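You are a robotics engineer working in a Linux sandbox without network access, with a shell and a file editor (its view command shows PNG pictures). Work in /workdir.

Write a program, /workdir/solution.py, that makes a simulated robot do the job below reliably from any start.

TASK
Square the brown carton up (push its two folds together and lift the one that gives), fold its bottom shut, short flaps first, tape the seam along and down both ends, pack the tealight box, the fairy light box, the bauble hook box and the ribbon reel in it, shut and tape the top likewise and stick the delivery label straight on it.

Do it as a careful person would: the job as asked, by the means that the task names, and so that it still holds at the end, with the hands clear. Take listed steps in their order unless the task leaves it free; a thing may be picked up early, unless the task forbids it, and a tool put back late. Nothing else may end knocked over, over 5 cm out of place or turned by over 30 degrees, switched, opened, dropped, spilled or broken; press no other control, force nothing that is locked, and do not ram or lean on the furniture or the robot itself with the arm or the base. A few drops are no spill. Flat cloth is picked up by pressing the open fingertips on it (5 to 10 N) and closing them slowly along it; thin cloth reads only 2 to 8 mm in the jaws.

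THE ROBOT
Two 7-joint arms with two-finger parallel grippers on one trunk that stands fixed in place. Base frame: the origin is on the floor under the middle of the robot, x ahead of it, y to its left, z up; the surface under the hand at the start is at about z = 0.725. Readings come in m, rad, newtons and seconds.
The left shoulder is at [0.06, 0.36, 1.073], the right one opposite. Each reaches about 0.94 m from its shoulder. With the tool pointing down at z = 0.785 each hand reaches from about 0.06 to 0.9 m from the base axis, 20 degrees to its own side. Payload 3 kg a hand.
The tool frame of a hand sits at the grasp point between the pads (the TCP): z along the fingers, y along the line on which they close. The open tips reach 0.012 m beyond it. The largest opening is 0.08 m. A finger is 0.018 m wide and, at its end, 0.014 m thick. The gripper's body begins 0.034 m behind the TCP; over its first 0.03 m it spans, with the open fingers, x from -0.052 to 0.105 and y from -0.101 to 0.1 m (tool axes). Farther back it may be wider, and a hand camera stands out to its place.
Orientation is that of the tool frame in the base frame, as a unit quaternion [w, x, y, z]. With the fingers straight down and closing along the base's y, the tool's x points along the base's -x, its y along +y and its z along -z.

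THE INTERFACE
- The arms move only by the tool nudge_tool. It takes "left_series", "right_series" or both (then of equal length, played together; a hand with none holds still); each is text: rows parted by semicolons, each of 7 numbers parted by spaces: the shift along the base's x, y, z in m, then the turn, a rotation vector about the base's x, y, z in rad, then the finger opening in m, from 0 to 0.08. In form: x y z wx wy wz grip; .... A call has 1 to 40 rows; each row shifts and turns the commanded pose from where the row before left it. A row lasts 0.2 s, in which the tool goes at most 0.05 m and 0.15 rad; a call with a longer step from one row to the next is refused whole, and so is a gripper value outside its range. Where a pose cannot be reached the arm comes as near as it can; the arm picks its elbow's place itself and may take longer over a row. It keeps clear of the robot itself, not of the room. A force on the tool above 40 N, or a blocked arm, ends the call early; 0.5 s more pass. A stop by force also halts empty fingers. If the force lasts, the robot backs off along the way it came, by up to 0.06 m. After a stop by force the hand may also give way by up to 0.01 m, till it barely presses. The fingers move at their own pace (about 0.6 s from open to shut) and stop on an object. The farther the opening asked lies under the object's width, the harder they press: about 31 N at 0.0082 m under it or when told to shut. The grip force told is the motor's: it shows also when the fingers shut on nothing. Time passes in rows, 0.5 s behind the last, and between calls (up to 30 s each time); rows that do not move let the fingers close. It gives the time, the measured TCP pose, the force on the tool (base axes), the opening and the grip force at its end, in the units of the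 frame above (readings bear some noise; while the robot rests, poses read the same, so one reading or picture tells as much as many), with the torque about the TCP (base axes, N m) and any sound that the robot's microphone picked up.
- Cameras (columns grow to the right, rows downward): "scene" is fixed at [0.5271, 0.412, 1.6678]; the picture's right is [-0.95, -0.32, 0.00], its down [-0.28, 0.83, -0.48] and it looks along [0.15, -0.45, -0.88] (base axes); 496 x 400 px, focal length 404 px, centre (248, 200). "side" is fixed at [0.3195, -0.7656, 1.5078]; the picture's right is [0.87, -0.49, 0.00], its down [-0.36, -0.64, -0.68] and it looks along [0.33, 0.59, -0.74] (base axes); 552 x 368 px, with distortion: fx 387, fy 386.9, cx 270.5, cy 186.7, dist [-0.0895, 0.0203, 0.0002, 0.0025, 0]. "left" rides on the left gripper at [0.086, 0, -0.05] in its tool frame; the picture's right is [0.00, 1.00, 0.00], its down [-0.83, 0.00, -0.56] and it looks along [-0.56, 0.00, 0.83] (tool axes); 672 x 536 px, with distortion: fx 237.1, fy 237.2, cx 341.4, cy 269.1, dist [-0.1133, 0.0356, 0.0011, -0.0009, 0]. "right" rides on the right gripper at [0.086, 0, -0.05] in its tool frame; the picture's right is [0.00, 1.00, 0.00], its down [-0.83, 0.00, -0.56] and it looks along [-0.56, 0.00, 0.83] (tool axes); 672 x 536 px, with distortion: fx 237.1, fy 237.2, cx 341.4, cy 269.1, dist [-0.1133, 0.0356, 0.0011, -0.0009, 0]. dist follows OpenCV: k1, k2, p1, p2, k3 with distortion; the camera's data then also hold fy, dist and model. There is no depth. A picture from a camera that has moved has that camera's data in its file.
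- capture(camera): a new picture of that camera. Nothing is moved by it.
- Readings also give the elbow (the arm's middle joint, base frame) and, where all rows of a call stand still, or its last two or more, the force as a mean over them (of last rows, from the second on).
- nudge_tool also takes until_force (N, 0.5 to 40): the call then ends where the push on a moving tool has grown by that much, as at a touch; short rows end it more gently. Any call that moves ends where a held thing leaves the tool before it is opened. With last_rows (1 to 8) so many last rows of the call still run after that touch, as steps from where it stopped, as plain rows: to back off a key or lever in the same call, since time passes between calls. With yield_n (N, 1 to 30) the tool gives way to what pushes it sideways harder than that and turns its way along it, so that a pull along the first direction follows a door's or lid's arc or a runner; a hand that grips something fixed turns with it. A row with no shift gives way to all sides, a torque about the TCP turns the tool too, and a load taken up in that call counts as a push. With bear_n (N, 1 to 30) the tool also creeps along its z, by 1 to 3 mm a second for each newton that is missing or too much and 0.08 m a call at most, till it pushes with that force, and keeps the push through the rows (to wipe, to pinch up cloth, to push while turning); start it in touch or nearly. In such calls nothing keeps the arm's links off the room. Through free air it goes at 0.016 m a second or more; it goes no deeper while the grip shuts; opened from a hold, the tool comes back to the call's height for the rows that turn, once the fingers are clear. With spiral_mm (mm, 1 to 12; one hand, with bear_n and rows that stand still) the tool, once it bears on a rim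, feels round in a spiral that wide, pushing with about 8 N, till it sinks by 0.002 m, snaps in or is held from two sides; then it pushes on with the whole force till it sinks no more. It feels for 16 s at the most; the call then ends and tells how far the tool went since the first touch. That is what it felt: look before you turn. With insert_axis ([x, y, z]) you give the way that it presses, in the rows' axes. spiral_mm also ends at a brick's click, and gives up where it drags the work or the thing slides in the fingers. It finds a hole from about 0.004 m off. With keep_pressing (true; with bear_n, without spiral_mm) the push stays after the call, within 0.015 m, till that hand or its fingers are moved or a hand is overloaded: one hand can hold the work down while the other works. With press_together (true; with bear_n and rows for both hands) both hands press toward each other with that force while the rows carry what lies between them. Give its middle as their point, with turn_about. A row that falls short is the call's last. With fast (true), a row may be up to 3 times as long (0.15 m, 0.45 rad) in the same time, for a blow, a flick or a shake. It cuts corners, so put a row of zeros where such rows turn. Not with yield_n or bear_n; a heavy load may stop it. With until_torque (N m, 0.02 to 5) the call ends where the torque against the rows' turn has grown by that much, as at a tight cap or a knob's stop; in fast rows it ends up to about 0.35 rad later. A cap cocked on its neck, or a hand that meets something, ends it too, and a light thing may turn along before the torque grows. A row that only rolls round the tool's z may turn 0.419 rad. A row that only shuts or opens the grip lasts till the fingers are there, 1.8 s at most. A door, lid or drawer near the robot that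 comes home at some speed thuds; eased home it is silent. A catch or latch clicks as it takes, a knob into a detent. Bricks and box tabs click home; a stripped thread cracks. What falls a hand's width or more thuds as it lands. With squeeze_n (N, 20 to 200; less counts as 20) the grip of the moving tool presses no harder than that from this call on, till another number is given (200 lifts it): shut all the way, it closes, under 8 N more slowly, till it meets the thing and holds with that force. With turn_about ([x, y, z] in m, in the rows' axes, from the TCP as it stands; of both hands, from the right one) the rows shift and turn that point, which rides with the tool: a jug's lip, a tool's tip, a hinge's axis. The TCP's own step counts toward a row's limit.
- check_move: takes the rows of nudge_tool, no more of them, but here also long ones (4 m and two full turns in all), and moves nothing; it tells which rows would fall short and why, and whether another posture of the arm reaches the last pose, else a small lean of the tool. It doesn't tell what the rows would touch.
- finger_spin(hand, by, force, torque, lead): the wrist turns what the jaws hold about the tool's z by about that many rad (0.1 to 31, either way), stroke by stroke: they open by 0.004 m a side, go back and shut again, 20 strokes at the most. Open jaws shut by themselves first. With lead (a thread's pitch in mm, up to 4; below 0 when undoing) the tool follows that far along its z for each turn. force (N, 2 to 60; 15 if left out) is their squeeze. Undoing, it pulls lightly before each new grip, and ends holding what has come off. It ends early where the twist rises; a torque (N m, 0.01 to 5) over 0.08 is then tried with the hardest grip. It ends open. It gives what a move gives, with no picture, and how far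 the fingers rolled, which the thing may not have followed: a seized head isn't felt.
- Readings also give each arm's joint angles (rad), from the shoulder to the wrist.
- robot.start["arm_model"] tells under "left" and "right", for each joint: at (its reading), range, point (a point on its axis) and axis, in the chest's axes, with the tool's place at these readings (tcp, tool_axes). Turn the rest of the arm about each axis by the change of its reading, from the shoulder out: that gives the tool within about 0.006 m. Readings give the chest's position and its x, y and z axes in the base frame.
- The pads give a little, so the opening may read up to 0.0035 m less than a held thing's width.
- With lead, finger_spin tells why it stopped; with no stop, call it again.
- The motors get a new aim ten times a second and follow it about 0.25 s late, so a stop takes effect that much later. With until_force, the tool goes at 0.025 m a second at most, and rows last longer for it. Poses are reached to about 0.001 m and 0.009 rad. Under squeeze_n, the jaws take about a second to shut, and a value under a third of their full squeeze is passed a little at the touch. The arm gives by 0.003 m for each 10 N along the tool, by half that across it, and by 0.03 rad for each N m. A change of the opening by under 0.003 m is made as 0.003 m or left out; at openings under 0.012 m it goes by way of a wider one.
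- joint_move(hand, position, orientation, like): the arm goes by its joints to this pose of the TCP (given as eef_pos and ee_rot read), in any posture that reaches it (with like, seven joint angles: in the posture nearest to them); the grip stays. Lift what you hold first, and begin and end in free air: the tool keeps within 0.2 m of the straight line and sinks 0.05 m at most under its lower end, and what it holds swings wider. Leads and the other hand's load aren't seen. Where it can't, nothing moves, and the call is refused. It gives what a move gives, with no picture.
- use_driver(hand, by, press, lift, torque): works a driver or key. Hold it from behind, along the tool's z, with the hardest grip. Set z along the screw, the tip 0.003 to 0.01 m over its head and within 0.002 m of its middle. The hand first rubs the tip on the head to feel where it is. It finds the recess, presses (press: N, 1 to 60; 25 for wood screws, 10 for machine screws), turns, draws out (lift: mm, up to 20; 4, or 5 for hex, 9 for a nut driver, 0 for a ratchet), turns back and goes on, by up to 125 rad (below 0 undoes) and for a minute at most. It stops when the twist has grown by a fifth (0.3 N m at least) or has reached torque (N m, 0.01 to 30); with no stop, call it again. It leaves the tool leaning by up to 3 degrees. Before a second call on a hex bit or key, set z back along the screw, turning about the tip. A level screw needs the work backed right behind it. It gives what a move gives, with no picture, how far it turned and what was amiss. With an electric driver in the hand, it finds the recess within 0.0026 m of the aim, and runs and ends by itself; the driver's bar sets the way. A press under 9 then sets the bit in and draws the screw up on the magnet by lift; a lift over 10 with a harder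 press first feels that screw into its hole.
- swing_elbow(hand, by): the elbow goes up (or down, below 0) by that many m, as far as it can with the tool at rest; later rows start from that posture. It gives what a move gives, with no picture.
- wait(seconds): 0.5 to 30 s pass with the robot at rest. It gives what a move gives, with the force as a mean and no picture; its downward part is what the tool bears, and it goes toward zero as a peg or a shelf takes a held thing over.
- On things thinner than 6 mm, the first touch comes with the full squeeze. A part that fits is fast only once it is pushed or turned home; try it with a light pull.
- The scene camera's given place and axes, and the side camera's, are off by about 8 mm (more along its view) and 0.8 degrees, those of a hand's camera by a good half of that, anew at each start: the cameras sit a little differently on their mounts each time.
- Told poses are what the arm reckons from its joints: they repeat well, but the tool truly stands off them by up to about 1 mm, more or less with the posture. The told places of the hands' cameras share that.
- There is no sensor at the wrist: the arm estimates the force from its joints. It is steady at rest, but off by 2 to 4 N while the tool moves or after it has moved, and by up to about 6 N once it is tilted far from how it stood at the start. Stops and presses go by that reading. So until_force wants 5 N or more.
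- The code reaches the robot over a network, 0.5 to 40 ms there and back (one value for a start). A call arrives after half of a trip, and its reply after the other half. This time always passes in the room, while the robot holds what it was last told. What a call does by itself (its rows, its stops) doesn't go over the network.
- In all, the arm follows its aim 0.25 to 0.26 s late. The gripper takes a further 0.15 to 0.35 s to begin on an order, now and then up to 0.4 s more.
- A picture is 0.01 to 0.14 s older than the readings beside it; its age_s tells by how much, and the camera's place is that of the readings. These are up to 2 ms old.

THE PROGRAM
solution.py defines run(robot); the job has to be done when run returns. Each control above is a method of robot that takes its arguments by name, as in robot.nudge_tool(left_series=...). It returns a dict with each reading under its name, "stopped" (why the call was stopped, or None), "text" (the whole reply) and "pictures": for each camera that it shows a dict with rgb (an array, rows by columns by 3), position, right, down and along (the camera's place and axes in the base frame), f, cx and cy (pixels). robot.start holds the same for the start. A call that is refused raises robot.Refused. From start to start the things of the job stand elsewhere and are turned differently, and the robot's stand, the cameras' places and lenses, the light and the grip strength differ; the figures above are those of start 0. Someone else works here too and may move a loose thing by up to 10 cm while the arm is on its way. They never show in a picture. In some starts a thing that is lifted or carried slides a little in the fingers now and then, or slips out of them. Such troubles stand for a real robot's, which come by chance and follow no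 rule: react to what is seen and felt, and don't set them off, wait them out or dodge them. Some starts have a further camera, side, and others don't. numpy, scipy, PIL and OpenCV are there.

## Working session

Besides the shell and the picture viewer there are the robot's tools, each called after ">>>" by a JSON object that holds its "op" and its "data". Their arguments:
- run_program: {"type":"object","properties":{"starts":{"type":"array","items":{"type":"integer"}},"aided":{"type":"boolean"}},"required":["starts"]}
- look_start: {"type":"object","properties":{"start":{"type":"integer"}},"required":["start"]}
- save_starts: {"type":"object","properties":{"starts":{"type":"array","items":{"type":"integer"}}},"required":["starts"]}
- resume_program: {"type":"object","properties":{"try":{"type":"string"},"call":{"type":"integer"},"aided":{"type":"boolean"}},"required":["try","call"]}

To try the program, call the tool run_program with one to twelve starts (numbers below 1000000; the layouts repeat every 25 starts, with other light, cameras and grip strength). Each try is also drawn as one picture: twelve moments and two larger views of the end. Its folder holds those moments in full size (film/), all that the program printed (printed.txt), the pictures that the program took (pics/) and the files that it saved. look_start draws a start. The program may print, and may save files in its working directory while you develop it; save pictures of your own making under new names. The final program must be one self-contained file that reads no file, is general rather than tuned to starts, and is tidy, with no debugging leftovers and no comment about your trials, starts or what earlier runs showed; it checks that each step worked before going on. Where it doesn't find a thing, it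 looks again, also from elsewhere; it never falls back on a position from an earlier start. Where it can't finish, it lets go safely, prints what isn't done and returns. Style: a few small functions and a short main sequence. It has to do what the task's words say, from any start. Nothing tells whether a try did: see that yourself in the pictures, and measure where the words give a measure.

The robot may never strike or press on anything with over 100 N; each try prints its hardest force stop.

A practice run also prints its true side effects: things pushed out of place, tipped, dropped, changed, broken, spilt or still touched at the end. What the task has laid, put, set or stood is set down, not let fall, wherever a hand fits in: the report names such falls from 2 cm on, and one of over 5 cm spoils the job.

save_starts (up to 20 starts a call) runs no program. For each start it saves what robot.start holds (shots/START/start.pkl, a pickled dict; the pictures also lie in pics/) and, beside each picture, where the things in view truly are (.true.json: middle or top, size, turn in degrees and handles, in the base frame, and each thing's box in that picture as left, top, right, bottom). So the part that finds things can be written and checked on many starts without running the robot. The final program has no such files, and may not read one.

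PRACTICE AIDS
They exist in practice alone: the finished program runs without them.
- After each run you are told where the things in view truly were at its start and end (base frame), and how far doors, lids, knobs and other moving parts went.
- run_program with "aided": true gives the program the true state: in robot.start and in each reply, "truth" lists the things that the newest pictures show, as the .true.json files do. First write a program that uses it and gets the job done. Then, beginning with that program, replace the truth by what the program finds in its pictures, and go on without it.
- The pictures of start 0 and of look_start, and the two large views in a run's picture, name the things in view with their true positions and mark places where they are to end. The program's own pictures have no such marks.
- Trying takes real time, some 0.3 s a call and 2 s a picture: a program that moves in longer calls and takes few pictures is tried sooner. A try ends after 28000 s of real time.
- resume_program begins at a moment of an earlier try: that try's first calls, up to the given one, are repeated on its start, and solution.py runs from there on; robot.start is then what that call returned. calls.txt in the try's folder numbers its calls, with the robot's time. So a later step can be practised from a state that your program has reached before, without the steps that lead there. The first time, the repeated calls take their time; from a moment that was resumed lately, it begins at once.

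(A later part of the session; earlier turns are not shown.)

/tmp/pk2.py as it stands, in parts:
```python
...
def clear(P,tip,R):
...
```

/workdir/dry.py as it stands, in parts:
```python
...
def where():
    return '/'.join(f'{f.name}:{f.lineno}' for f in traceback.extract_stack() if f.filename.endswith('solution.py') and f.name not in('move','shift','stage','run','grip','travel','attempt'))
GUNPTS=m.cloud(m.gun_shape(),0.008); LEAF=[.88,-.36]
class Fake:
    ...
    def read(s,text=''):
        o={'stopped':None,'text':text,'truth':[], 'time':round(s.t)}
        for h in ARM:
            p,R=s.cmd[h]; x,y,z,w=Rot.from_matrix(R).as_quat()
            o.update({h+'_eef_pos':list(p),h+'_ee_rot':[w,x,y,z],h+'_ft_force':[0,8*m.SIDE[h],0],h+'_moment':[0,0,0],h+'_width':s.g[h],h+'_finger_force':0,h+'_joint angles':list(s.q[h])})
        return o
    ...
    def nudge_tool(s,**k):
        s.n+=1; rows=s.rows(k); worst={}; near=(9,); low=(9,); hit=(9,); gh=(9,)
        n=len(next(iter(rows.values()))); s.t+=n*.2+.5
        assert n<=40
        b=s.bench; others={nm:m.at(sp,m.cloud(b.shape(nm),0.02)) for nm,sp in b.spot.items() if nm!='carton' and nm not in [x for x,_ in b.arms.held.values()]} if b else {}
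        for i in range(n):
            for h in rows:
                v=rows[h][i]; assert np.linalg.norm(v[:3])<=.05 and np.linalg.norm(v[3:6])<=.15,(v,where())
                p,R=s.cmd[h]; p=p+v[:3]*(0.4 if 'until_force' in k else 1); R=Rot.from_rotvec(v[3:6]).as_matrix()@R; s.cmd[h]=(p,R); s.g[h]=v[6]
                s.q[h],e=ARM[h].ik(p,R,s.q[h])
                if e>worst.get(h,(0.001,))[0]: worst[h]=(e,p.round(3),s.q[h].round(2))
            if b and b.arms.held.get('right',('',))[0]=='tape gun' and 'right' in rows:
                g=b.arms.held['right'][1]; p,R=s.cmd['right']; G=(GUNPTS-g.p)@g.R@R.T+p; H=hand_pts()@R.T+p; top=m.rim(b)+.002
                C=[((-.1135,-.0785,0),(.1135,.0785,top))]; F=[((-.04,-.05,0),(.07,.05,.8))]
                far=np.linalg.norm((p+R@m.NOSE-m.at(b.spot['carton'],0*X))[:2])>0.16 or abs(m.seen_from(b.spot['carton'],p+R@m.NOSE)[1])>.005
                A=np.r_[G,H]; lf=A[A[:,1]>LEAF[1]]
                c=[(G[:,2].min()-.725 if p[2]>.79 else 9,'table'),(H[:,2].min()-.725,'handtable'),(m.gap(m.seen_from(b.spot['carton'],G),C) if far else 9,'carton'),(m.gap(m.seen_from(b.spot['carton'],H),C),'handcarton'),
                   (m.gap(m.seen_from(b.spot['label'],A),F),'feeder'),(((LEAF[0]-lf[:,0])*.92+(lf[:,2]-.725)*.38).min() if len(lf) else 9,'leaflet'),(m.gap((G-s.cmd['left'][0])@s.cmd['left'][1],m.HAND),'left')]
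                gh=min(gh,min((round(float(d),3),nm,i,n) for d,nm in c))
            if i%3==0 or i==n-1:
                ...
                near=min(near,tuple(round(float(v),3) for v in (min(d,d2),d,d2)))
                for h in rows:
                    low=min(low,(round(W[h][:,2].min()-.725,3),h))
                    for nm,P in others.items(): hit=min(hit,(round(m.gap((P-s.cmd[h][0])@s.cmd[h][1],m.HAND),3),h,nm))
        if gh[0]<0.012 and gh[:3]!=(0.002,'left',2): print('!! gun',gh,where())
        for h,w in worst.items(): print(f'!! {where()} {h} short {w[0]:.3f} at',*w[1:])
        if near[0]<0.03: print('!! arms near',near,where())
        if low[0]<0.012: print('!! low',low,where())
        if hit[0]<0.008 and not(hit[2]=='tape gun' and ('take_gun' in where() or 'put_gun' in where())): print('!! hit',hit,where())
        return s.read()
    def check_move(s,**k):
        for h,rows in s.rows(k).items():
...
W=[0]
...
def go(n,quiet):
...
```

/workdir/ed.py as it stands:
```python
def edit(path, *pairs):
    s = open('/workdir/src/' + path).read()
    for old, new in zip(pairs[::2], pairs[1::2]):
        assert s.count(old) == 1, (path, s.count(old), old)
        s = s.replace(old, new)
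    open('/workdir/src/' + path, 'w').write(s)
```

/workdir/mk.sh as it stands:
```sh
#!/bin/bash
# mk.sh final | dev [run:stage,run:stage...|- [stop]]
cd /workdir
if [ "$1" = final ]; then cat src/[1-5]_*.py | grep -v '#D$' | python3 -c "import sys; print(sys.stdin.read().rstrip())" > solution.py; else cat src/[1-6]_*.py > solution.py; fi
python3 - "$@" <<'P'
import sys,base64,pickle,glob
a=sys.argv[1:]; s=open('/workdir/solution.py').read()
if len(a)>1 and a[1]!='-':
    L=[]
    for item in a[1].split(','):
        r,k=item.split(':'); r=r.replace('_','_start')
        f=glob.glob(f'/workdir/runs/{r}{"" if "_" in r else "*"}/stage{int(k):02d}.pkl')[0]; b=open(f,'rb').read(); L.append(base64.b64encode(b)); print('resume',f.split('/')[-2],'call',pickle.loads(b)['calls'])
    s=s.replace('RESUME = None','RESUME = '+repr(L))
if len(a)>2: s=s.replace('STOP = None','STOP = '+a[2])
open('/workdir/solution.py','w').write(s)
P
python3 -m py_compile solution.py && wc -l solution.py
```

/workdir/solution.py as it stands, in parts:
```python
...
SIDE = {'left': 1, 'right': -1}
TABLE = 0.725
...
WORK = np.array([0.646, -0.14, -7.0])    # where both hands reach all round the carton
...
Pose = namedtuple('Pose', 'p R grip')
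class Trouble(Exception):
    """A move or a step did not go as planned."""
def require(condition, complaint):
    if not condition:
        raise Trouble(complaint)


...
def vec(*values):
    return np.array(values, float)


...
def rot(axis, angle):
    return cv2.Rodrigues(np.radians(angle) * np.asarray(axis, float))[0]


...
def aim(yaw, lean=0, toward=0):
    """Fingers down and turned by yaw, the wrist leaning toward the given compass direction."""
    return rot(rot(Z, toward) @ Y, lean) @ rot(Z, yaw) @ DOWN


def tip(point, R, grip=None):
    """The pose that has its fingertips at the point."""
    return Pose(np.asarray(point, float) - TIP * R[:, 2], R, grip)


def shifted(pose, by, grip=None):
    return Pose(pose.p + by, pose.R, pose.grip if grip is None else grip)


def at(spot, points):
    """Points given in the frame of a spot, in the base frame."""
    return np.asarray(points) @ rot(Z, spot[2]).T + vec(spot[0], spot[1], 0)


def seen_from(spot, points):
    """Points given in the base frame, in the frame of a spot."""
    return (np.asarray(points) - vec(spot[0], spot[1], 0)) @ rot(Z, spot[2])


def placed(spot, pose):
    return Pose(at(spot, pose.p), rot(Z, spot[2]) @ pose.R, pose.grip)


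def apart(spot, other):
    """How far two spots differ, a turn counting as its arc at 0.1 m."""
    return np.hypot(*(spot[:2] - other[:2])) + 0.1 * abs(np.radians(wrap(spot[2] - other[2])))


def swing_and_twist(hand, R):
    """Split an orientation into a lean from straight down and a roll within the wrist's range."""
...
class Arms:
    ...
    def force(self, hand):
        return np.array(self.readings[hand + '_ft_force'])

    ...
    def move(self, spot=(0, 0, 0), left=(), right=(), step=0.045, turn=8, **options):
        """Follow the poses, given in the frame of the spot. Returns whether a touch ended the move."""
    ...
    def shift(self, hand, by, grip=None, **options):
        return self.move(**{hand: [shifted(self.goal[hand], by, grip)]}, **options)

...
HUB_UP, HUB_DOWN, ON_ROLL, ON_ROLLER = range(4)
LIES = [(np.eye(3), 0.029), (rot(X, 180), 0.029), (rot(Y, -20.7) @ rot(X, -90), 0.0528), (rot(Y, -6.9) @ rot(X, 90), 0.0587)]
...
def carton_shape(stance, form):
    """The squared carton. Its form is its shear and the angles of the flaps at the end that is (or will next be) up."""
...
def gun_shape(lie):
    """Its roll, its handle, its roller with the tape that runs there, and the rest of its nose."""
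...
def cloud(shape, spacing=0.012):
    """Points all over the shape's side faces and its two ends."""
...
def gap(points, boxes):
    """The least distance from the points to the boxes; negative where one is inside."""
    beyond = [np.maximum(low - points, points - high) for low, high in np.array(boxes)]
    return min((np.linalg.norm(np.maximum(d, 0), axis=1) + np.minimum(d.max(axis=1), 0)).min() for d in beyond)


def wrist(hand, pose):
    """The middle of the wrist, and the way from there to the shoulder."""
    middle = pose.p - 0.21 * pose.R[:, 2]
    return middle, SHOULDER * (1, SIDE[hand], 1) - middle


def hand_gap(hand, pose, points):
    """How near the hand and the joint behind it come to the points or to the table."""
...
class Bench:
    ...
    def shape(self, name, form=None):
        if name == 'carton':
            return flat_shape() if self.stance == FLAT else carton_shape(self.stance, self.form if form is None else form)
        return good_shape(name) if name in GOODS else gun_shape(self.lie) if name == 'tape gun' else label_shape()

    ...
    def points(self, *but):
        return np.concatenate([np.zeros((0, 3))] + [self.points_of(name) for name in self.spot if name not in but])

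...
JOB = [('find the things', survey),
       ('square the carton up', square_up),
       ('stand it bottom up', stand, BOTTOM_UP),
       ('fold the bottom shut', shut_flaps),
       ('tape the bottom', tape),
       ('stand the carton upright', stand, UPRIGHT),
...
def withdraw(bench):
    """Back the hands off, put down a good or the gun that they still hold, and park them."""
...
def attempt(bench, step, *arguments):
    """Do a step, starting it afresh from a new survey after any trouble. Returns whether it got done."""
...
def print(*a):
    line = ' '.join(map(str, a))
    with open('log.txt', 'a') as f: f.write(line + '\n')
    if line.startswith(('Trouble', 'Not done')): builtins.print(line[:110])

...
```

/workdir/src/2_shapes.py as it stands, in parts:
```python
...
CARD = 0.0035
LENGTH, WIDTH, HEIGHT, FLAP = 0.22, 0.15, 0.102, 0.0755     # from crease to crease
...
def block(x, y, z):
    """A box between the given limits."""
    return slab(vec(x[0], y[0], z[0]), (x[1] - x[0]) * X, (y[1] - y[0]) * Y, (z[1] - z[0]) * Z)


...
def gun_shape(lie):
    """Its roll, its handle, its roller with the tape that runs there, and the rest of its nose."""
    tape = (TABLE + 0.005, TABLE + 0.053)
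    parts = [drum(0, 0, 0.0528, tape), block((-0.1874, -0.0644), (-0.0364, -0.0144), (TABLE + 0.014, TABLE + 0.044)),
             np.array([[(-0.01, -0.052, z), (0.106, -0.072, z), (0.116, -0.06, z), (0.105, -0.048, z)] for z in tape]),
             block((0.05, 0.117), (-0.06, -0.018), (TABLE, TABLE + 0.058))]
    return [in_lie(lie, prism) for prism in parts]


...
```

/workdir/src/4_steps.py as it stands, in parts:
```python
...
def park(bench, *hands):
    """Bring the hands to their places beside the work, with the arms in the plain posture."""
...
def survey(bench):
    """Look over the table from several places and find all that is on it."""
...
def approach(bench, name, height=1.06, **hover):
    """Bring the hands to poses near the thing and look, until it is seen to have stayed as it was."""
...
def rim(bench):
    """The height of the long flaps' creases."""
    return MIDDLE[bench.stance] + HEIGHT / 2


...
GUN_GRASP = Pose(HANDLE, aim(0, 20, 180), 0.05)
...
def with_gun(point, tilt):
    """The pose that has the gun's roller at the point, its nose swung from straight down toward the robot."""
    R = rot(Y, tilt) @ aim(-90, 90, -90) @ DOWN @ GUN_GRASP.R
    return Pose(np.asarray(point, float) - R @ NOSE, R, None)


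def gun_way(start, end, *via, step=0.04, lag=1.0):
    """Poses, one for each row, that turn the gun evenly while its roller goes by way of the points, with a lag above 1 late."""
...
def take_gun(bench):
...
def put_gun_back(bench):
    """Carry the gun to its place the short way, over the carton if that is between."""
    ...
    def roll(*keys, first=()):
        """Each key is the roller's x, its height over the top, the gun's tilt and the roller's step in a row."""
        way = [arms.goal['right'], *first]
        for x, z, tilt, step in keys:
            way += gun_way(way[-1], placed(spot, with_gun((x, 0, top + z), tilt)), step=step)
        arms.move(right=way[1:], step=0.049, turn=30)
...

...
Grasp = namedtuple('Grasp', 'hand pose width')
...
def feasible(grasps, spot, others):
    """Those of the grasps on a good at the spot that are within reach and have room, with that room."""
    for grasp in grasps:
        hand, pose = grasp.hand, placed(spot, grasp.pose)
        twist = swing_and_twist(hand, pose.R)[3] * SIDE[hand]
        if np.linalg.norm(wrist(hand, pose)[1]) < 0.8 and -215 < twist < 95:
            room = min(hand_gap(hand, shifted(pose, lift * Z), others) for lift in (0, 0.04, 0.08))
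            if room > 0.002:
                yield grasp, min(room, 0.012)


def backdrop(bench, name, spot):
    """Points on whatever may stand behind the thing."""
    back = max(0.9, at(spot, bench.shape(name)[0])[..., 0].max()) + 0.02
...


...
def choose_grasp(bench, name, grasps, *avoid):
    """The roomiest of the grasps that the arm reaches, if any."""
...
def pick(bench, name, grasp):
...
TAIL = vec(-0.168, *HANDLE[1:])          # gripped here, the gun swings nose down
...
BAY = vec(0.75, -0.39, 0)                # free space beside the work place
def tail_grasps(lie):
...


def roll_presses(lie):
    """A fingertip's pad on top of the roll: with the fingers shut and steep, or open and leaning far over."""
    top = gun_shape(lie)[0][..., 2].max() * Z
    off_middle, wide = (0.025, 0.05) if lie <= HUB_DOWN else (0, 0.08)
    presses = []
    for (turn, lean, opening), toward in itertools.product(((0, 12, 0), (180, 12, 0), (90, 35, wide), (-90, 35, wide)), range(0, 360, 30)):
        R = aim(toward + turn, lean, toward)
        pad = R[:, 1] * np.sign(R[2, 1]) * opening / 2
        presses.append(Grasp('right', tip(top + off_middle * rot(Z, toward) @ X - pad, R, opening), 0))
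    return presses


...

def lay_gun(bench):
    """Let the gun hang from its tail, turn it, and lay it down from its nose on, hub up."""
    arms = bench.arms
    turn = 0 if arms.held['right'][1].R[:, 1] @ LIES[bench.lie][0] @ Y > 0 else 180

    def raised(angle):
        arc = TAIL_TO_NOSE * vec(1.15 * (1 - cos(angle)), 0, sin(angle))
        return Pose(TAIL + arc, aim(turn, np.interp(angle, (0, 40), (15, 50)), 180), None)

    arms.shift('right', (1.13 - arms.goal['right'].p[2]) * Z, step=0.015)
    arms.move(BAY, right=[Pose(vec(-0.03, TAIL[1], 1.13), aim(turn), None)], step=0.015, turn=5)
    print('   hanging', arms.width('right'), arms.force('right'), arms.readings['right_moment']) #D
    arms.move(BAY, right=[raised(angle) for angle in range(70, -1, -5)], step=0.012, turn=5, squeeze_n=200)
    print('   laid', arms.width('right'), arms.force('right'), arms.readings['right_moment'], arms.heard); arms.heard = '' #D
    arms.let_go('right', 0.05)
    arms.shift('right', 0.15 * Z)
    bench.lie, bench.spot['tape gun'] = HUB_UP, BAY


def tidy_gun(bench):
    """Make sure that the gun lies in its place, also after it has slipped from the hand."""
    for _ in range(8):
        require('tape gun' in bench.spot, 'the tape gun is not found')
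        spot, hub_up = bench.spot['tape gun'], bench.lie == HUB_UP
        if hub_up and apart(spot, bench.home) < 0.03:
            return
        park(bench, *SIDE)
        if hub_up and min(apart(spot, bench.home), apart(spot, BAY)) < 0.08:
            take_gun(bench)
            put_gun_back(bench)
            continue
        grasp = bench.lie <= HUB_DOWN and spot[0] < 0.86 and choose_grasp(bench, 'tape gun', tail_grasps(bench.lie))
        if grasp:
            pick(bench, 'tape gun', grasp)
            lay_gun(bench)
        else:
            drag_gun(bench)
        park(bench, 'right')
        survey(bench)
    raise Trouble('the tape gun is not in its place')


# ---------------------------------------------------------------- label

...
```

View /tmp/b.png

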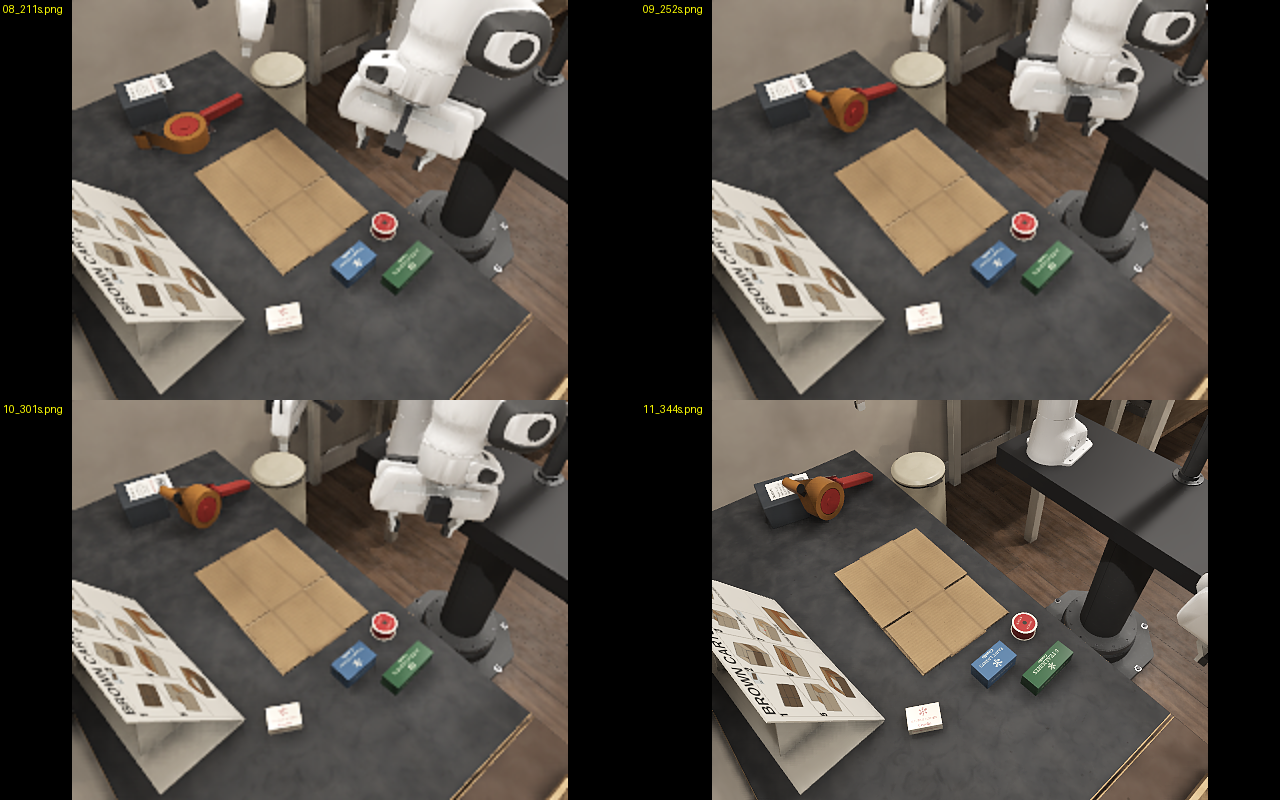

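View /tmp/a.png

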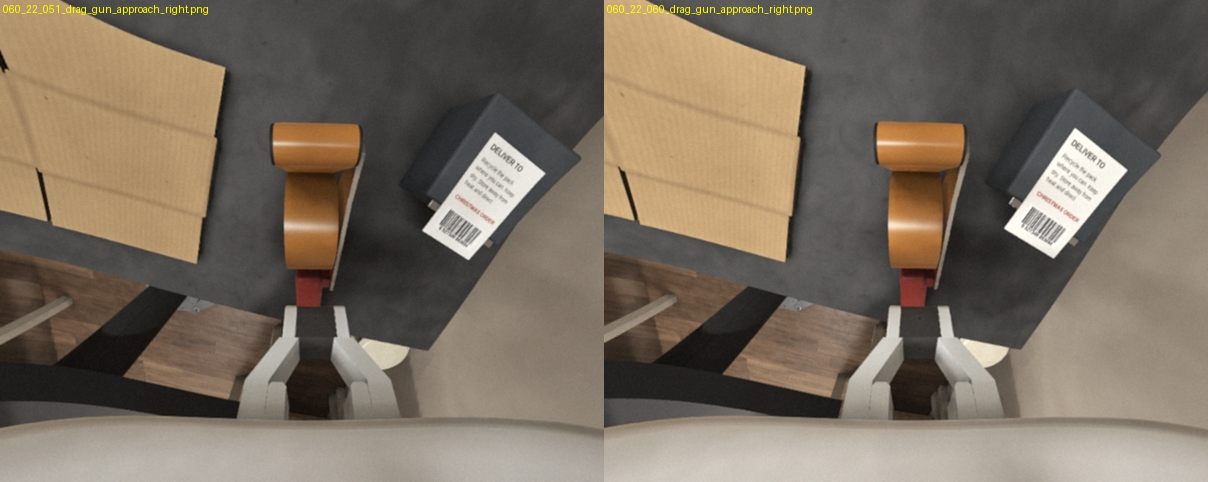

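```bash
cd /workdir && python3 - <<'E'
import re
s=open('src/4_steps.py').read()
a=s.index('def roll_presses(lie):'); b=s.index('def lay_gun(bench):')
s=s[:a]+'''def room_for_gun(lie, spot, others):
    return gap(seen_from(spot, others), [(prism.min(axis=(0, 1)), prism.max(axis=(0, 1))) for prism in gun_shape(lie)])


def roomy_spot(bench):
    """Where the gun can be dragged so that, once it lies flat, its tail can be gripped; where it is, if that will do."""
    here, others, lie = bench.spot['tape gun'], bench.points('tape gun'), bench.lie
    flat_lie, tipped = (lie, 0 * Z) if lie <= HUB_DOWN else (HUB_UP, rot(Z, here[2]) @ LIES[lie][0] @ Z * -0.085)

    def merit(spot):
        flat = spot + tipped
        room = min(room_for_gun(flat_lie, flat, others), *(room_for_gun(lie, here + share * (spot - here), others) for share in (0.3, 0.6, 1)))
        grasps = feasible(tail_grasps(flat_lie), flat, np.concatenate([others, backdrop(bench, 'tape gun', flat)]))
        return min(room, 0.025) + max([0] + [0.01 + spare for _, spare in grasps]) - 0.05 * apart(flat, BAY) + 0.003 * (spot is here)

    spots = [vec(x, y, here[2]) for x in np.arange(0.63, 0.85, 0.03) for y in np.arange(-0.51, -0.26, 0.03)]
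    return max(spots + [here] * (here[0] < 0.86), key=merit)


def reach_for_gun(bench, point, parts):
    """Lower the shut fingertips to a point by the gun, clear of those of its parts; returns the gun's spot."""
    touches = [Grasp('right', tip(point, aim(toward + turn, lean, toward), 0), 0)
               for lean in (10, 25, 38, 48) for toward in range(0, 360, 30) for turn in (180, 0)]
    touch = choose_grasp(bench, 'tape gun', touches, at(bench.spot['tape gun'], cloud(parts)))
    require(touch, 'the tape gun is out of reach')
    spot = approach(bench, 'tape gun', 0.98, right=shifted(touch.pose, 0.1 * Z))
    print('   poke', bench.lie, spot.round(3), swing_and_twist('right', placed(spot, touch.pose).R).round()) #D
    bench.arms.move(spot, right=[touch.pose], step=0.02)
    return spot


def drag_gun(bench, goal):
    arms, (roll, *rest) = bench.arms, np.array(bench.shape('tape gun'), object) + 0
    spot = reach_for_gun(bench, (roll[..., 2].max() + 0.02) * Z, [part + 0.02 * Z for part in rest])
    require(arms.shift('right', -0.035 * Z, until_force=7, step=0.004), 'the hand did not meet the tape gun')
    arms.shift('right', -0.003 * Z)
    arms.shift('right', (goal - spot) * (1, 1, 0), step=0.008)
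    print('   dragged', goal, arms.force('right')) #D
    arms.shift('right', 0.15 * Z)


def tip_gun_over(bench):
    """Push a gun that stands on edge at the top of its hub, so that it comes to lie on its plate."""
    arms, hub = bench.arms, LIES[bench.lie][0] @ Z
    spot = reach_for_gun(bench, 0.056 * hub + (TABLE + 0.083) * Z, bench.shape('tape gun'))
    start, push = arms.goal['right'], -rot(Z, spot[2]) @ hub
    arms.move(right=[shifted(start, far * push + up * Z) for far, up in ((0.015, 0), (0.05, 0.014), (0.095, 0.018))], step=0.005)
    print('   tipped', arms.force('right'), arms.heard); arms.heard = '' #D
    arms.shift('right', 0.15 * Z)


'''.replace("arms, (roll, *rest) = bench.arms, np.array(bench.shape('tape gun'), object) + 0","arms, (roll, *rest) = bench.arms, bench.shape('tape gun')")+s[b:]
a=s.index('def tidy_gun(bench):'); b=s.index('# ---------------------------------------------------------------- label')
s=s[:a]+'''def right_gun(bench):
    """One step toward a gun that lies hub up in the bay."""
    goal = roomy_spot(bench)
    if goal is not bench.spot['tape gun']:
        drag_gun(bench, goal)
    elif bench.lie > HUB_DOWN:
        tip_gun_over(bench)
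    else:
        grasp = choose_grasp(bench, 'tape gun', tail_grasps(bench.lie))
        require(grasp, 'the tape gun cannot be gripped')
        pick(bench, 'tape gun', grasp)
        lay_gun(bench)
    park(bench, 'right')
    survey(bench)


def tidy_gun(bench):
    """Make sure that the gun lies in its place, also after it has slipped from the hand."""
    for _ in range(8):
        require('tape gun' in bench.spot, 'the tape gun is not found')
        spot, hub_up = bench.spot['tape gun'], bench.lie == HUB_UP
        if hub_up and apart(spot, bench.home) < 0.03:
            return
        park(bench, *SIDE)
        near = hub_up and min(apart(spot, bench.home), apart(spot, BAY)) < 0.08
        if near and choose_grasp(bench, 'tape gun', [Grasp('right', GUN_GRASP, 0.022)]):
            take_gun(bench)
            put_gun_back(bench)
        else:
            right_gun(bench)
    raise Trouble('the tape gun is not in its place')


'''+s[b:]
open('src/4_steps.py','w').write(s)
from ed import edit
edit('4_steps.py',"return max(spots + [here] * (here[0] < 0.86), key=merit)","return max(spots + ([here] if here[0] < 0.86 else []), key=merit)")
E
sed -i 's/m.gun_shape()/m.gun_shape(0)/' dry.py
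cat > dgun.py <<'E'
"""dry test of the gun recovery: dgun.py layout lie x y yaw"""
import sys,time,numpy as np
import dry; from dry import m
np.set_printoptions(suppress=True,precision=3,linewidth=200)
n=int(sys.argv[1]); V=m.vec
cases=[V(*map(float,a.split(','))) for a in sys.argv[2:]]
def exp(b):
    b.stance=2; b.spot['carton']=m.WORK.copy(); b.form=V(0,89,89,50,50); [b.spot.pop(k,0) for k in m.GOODS]
    m.survey=lambda b:None
    dg,tg=m.drag_gun,m.tip_gun_over
    def drag(b,goal): print('  drag',b.spot['tape gun'],goal); dg(b,goal); b.spot['tape gun']=goal
    def tipo(b):
        print('  tip'); tg(b); s=b.spot['tape gun']; b.spot['tape gun']=s+m.rot(m.Z,s[2])@m.LIES[b.lie][0]@m.Z*-0.085+V(0,0,-20.7 if b.lie==2 else 7); b.lie=0
    lg=m.lay_gun
    def lay(b): print('  lay',b.lie,m.swing_and_twist('right',b.arms.goal['right'].R).round()); lg(b)
    m.drag_gun,m.tip_gun_over,m.lay_gun=drag,tipo,lay
    dry.W[0]=0.022
    for c in cases:
        b.lie,b.spot['tape gun']=int(c[0]),c[1:]; t=time.time(); print('CASE',c)
        try: m.tidy_gun(b)
        except m.Trouble as e: print('  TROUBLE',e)
        print('  s',round(time.time()-t))
m.JOB[1:]=[('x',exp)]
dry.go(n,True)
E
python3 - <<'E'
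s=open('/workdir/dry.py').read()
s=s.replace("p,R=s.cmd[h]; p=p+v[:3]*(0.4 if 'until_force' in k else 1)","p,R=s.cmd[h]; p=p+v[:3]*(0.55 if 'drag_gun' in where() and 'until_force' in k else 0.4 if 'until_force' in k else 1)")
s=s.replace("        return s.read()\n    def check_move","        o=s.read()\n        if 'until_force' in k and 'drag_gun' in where(): o['stopped']='as much as was asked'\n        return o\n    def check_move")
s=s.replace("=='tape gun' and 'right' in rows:","=='tape gun' and 'right' in rows and 'lay_gun' not in where():")
s=s.replace("('take_gun' in where() or 'put_gun' in where())","('take_gun' in where() or 'put_gun' in where() or 'lay_gun' in where())")
open('/workdir/dry.py','w').write(s)
E
cat src/[1-5]_*.py > solution.py; python3 dgun.py 9 2,0.886,-0.35,174 1,0.958,-0.456,-68 0,0.89,-0.31,159 3,0.85,-0.3,90 0,0.93,-0.2,90 1,0.8,-0.35,10 2>&1 | cut -c1-200 | head -80
```

```text
CASE [  2.      0.886  -0.35  174.   ]
  drag [  0.886  -0.35  174.   ] [  0.66  -0.48 174.  ]
  TROUBLE the tape gun is out of reach
  s 3
CASE [  1.      0.958  -0.456 -68.   ]
  drag [  0.958  -0.456 -68.   ] [  0.84  -0.48 -68.  ]
!! tidy_gun:1517/right_gun:1492/drag_gun:1452 right short 0.001 at [ 0.951 -0.455  0.788] [-0.1   1.56 -0.03  0.47 -0.    0.45  0.06]
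!! tidy_gun:1517/right_gun:1492/drag_gun:1453 right short 0.002 at [ 0.951 -0.455  0.785] [-0.1   1.59 -0.03  0.43 -0.    0.46  0.06]
!! tidy_gun:1517/right_gun:1492/drag_gun:1454 right short 0.103 at [ 0.833 -0.479  0.785] [-0.17  1.7   0.22  0.13 -0.22  0.79 -0.01]
!! tidy_gun:1517/right_gun:1492/drag_gun:1456 right short 0.115 at [ 0.833 -0.479  0.935] [-0.07  1.56 -1.52  0.13  1.56  1.07 -0.08]
!! tidy_gun:1517/right_gun:1500/park:759 right short 0.132 at [ 0.64 -0.5   1.06] [-0.15  1.22 -1.63  0.13  1.56  2.19 -0.3 ]
!! gun (-0.016, 'feeder', 0, 2) tidy_gun:1517/right_gun:1498/pick:1315
  lay 1 [  0.  -0.   0. 112.]
  s 20
CASE [  0.     0.89  -0.31 159.  ]
  drag [  0.89  -0.31 159.  ] [  0.78  -0.42 159.  ]
  drag [  0.78  -0.42 159.  ] [  0.66  -0.39 159.  ]
  lay 0 [  0.  -0.   0. 159.]
!! tidy_gun:1517/right_gun:1499/lay_gun:1478 right short 0.013 at [ 0.826 -0.427  1.13 ] [-0.09  0.89  0.01  0.58 -0.01  1.68 -2.86]
!! tidy_gun:1517/right_gun:1499/lay_gun:1479 right short 0.010 at [ 0.823 -0.426  1.13 ] [-0.09  0.9   0.    0.55 -0.    1.69 -2.77]
  s 9
CASE [ 3.    0.85 -0.3  90.  ]
  drag [ 0.85 -0.3  90.  ] [ 0.84 -0.36 90.  ]
  tip
  drag [ 0.755 -0.36  97.   ] [ 0.78 -0.36 97.  ]
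  lay 0 [  0.  -0.   0. -83.]
!! tidy_gun:1517/right_gun:1499/lay_gun:1478 right short 0.025 at [ 0.826 -0.524  1.13 ] [-0.21  0.9   0.    0.56 -0.    1.67  1.24]
!! tidy_gun:1517/right_gun:1499/lay_gun:1479 right short 0.023 at [ 0.824 -0.522  1.13 ] [-0.21  0.9   0.01  0.56 -0.01  1.67  1.15]
  s 35
CASE [ 0.    0.93 -0.2  90.  ]
  drag [ 0.93 -0.2  90.  ] [ 0.78 -0.36 90.  ]
  TROUBLE the tape gun is out of reach
  s 7
CASE [ 1.    0.8  -0.35 10.  ]
  drag [ 0.8  -0.35 10.  ] [ 0.75 -0.39 10.  ]
  lay 1 [ 0. -0.  0. 10.]
  s 21
start 9 done 149 calls 326 s
```

```bash
cd /workdir && python3 - <<'E'
from ed import edit
edit('4_steps.py',
'''        if np.linalg.norm(wrist(hand, pose)[1]) < 0.8 and -215 < twist < 95:
            room = min(hand_gap(hand, shifted(pose, lift * Z), others) for lift in (0, 0.04, 0.08))
            if room > 0.002:
                yield grasp, min(room, 0.012)
''','''        slack = 0.8 - np.linalg.norm(wrist(hand, pose)[1])
        if slack > 0 and -215 < twist < 95:
            room = min(hand_gap(hand, shifted(pose, lift * Z), others) for lift in (0, 0.04, 0.08))
            if room > 0.002:
                yield grasp, min(room, 0.012, 0.002 + 0.3 * slack)
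''',
'''    arms.shift('right', (1.13 - arms.goal['right'].p[2]) * Z, step=0.015)
    arms.move(BAY, right=[Pose(vec(-0.03, TAIL[1], 1.13), aim(turn), None)], step=0.015, turn=5)
''','''    arms.shift('right', max(0, 0.98 - arms.goal['right'].p[2]) * Z, step=0.015)
    hanging = Pose(at(BAY, (-0.03, TAIL[1], 1.13)), arms.goal['right'].R, None)
    arms.move(right=[hanging, hanging._replace(R=aim(turn))], step=0.015, turn=5)
''')
E
cat src/[1-5]_*.py > solution.py; cat > /tmp/d1.py <<'E'
import sys; sys.path.insert(0,'/workdir')
from dry import m
import numpy as np
V=m.vec; spot=V(0.886,-0.35,174); roll,*rest=m.gun_shape(2); own=m.at(spot,m.cloud([p+0.02*m.Z for p in rest]))
class B: 
    def shape(s,n): return m.gun_shape(2)
bd=m.backdrop(B(),'tape gun',spot); car=m.at(m.WORK,m.cloud(m.carton_shape(2,V(0,89,89,50,50))))
for lean in (10,25,38):
  for toward in range(0,360,30):
    for turn in (180,0):
        p=m.placed(spot,m.tip((roll[...,2].max()+0.02)*m.Z,m.aim(toward+turn,lean,toward),0))
        sl=0.8-np.linalg.norm(m.wrist('right',p)[1])
        if sl>-0.01: print(lean,toward,turn,round(sl,3),round(m.swing_and_twist('right',p.R)[3]),[round(m.hand_gap('right',p,P),3) for P in (own,bd,car)])
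E
python3 /tmp/d1.py
```

```text
10 0 180 0.012 -6 [np.float64(-0.008), np.float64(0.1), np.float64(0.098)]
10 0 0 0.012 174 [np.float64(-0.008), np.float64(0.054), np.float64(0.104)]
10 30 180 0.009 24 [np.float64(-0.007), np.float64(0.086), np.float64(0.074)]
10 30 0 0.009 204 [np.float64(-0.007), np.float64(0.057), np.float64(0.074)]
10 60 180 -0.004 54 [np.float64(-0.008), np.float64(0.051), np.float64(0.08)]
10 60 0 -0.004 -126 [np.float64(-0.008), np.float64(0.051), np.float64(0.08)]
10 330 180 0.005 -36 [np.float64(-0.007), np.float64(0.07), np.float64(0.066)]
10 330 0 0.005 144 [np.float64(-0.007), np.float64(0.064), np.float64(0.099)]
25 0 180 0.067 -6 [np.float64(-0.007), np.float64(0.109), np.float64(0.076)]
25 0 0 0.067 174 [np.float64(-0.01), np.float64(0.081), np.float64(0.076)]
25 30 180 0.059 24 [np.float64(-0.009), np.float64(0.098), np.float64(0.067)]
25 30 0 0.059 204 [np.float64(-0.009), np.float64(0.083), np.float64(0.067)]
25 60 180 0.026 54 [np.float64(-0.012), np.float64(0.059), np.float64(0.082)]
25 60 0 0.026 -126 [np.float64(-0.012), np.float64(0.059), np.float64(0.082)]
25 300 180 0.006 -66 [np.float64(-0.012), np.float64(0.048), np.float64(0.052)]
25 300 0 0.006 114 [np.float64(-0.012), np.float64(0.048), np.float64(0.052)]
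25 330 180 0.047 -36 [np.float64(-0.009), np.float64(0.08), np.float64(0.046)]
25 330 0 0.047 144 [np.float64(-0.009), np.float64(0.08), np.float64(0.06)]
38 0 180 0.108 -6 [np.float64(-0.008), np.float64(0.098), np.float64(0.052)]
38 0 0 0.108 174 [np.float64(-0.01), np.float64(0.108), np.float64(0.052)]
38 30 180 0.096 24 [np.float64(-0.011), np.float64(0.098), np.float64(0.064)]
38 30 0 0.096 204 [np.float64(-0.011), np.float64(0.106), np.float64(0.064)]
38 60 180 0.046 54 [np.float64(-0.013), np.float64(0.065), np.float64(0.085)]
38 60 0 0.046 -126 [np.float64(-0.013), np.float64(0.065), np.float64(0.085)]
38 300 180 0.016 -66 [np.float64(-0.013), np.float64(0.052), np.float64(0.014)]
38 300 0 0.016 114 [np.float64(-0.013), np.float64(0.052), np.float64(0.014)]
38 330 180 0.077 -36 [np.float64(-0.011), np.float64(0.088), np.float64(0.031)]
38 330 0 0.077 144 [np.float64(-0.011), np.float64(0.088), np.float64(0.031)]
```

```bash
cd /workdir && python3 - <<'E'
from ed import edit
edit('2_shapes.py',"block((0.05, 0.117), (-0.06, -0.018), (TABLE, TABLE + 0.058))","block((0.07, 0.117), (-0.072, -0.018), (TABLE, TABLE + 0.058))")
edit('4_steps.py',
'''    arms, (roll, *rest) = bench.arms, bench.shape('tape gun')
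    spot = reach_for_gun(bench, (roll[..., 2].max() + 0.02) * Z, [part + 0.02 * Z for part in rest])
''','''    arms, (roll, handle, _, nose) = bench.arms, bench.shape('tape gun')
    spot = reach_for_gun(bench, vec(-0.008, 0, roll[..., 2].max() + 0.02), [handle + 0.02 * Z, nose + 0.02 * Z])
''')
E
cat src/[1-5]_*.py > solution.py; python3 dgun.py 9 2,0.886,-0.35,174 1,0.958,-0.456,-68 0,0.89,-0.31,159 3,0.85,-0.3,90 0,0.87,-0.2,90 1,0.8,-0.35,10 2>&1 | cut -c1-200 | head -80
cat > dev/x_gun2.py <<'E'

def drops(bench):
    import random
    arms = bench.arms; rnd = random.Random(round(bench.robot.start['left_eef_pos'][0] * 1e4) + SEED)
    for n in range(3):
        park(bench, *SIDE); take_gun(bench)
        low = rnd.random() < 0.5
        spot, top, end = bench.spot['carton'], rim(bench) + CARD / 2 - 0.074 * low, LENGTH / 2 + CARD
        way = gun_way(arms.goal['right'], placed(spot, with_gun((end + 0.035, -0.12, top - 0.04), -5)), at(spot, (end + 0.04, -0.26, top - 0.04)), lag=1.5)
        way += gun_way(way[-1], placed(spot, with_gun((end + 0.032, 0, top - 0.047), 6)), step=0.04)
        k = rnd.randrange(3, len(way)); arms.held.clear()
        with suppress(Trouble):
            arms.move(right=[p._replace(grip=0) for p in way[:k]] + [p._replace(grip=0.06) for p in (way + way[-1:] * 4)[k:k + 4]], step=0.049, turn=30)
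        arms.goal['right'] = arms.goal['right']._replace(grip=0.06)
        withdraw(bench); survey(bench)
        print('DROP', n, k, len(way), low, bench.lie, bench.spot.get('tape gun'), bench.arms.readings['time'])
        if not attempt(bench, tidy_gun): print('FAILED'); return
        print('RECOVERED', bench.arms.readings['time'])
SEED = 0
JOB[4:] = [('drops', drops)]
TRIES = 2
E
```

```text
CASE [  2.      0.886  -0.35  174.   ]
  drag [  0.886  -0.35  174.   ] [  0.63  -0.48 174.  ]
!! hit (np.float64(0.004), 'right', 'tape gun') tidy_gun:1519/right_gun:1494/drag_gun:1453
!! hit (np.float64(0.002), 'right', 'tape gun') tidy_gun:1519/right_gun:1494/drag_gun:1454
!! hit (np.float64(-0.013), 'right', 'tape gun') tidy_gun:1519/right_gun:1494/drag_gun:1455
  tip
!! hit (np.float64(-0.013), 'right', 'tape gun') tidy_gun:1519/right_gun:1496/tip_gun_over:1465
  lay 0 [  0.  -0.   0. 153.]
  s 10
CASE [  1.      0.958  -0.456 -68.   ]
  drag [  0.958  -0.456 -68.   ] [  0.84  -0.48 -68.  ]
!! low (np.float64(0.01), 'right') tidy_gun:1519/right_gun:1494/drag_gun:1453
!! low (np.float64(0.007), 'right') tidy_gun:1519/right_gun:1494/drag_gun:1454
!! low (np.float64(0.007), 'right') tidy_gun:1519/right_gun:1494/drag_gun:1455
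!! gun (-0.02, 'feeder', 0, 2) tidy_gun:1519/right_gun:1500/pick:1316
  lay 1 [  0.  -0.   0. 112.]
  s 21
CASE [  0.     0.89  -0.31 159.  ]
  drag [  0.89  -0.31 159.  ] [  0.78  -0.42 159.  ]
  drag [  0.78  -0.42 159.  ] [  0.63  -0.39 159.  ]
  lay 0 [  0.  -0.   0. 159.]
  s 8
CASE [ 3.    0.85 -0.3  90.  ]
  drag [ 0.85 -0.3  90.  ] [ 0.84 -0.36 90.  ]
  tip
!! hit (np.float64(0.007), 'right', 'tape gun') tidy_gun:1519/right_gun:1496/tip_gun_over:1463/reach_for_gun:1446
  lay 0 [  0.  -0.   0. -83.]
  s 27
CASE [ 0.    0.87 -0.2  90.  ]
  drag [ 0.87 -0.2  90.  ] [ 0.78 -0.36 90.  ]
  TROUBLE the tape gun is out of reach
  s 8
CASE [ 1.    0.8  -0.35 10.  ]
  drag [ 0.8  -0.35 10.  ] [ 0.75 -0.39 10.  ]
  lay 1 [ 0. -0.  0. 10.]
  s 23
start 9 done 180 calls 398 s
```

```bash
cd /workdir && ./mk.sh dev - && cat dev/x_gun2.py >> solution.py && python3 -m py_compile solution.py
```

```text
1736 solution.py
```

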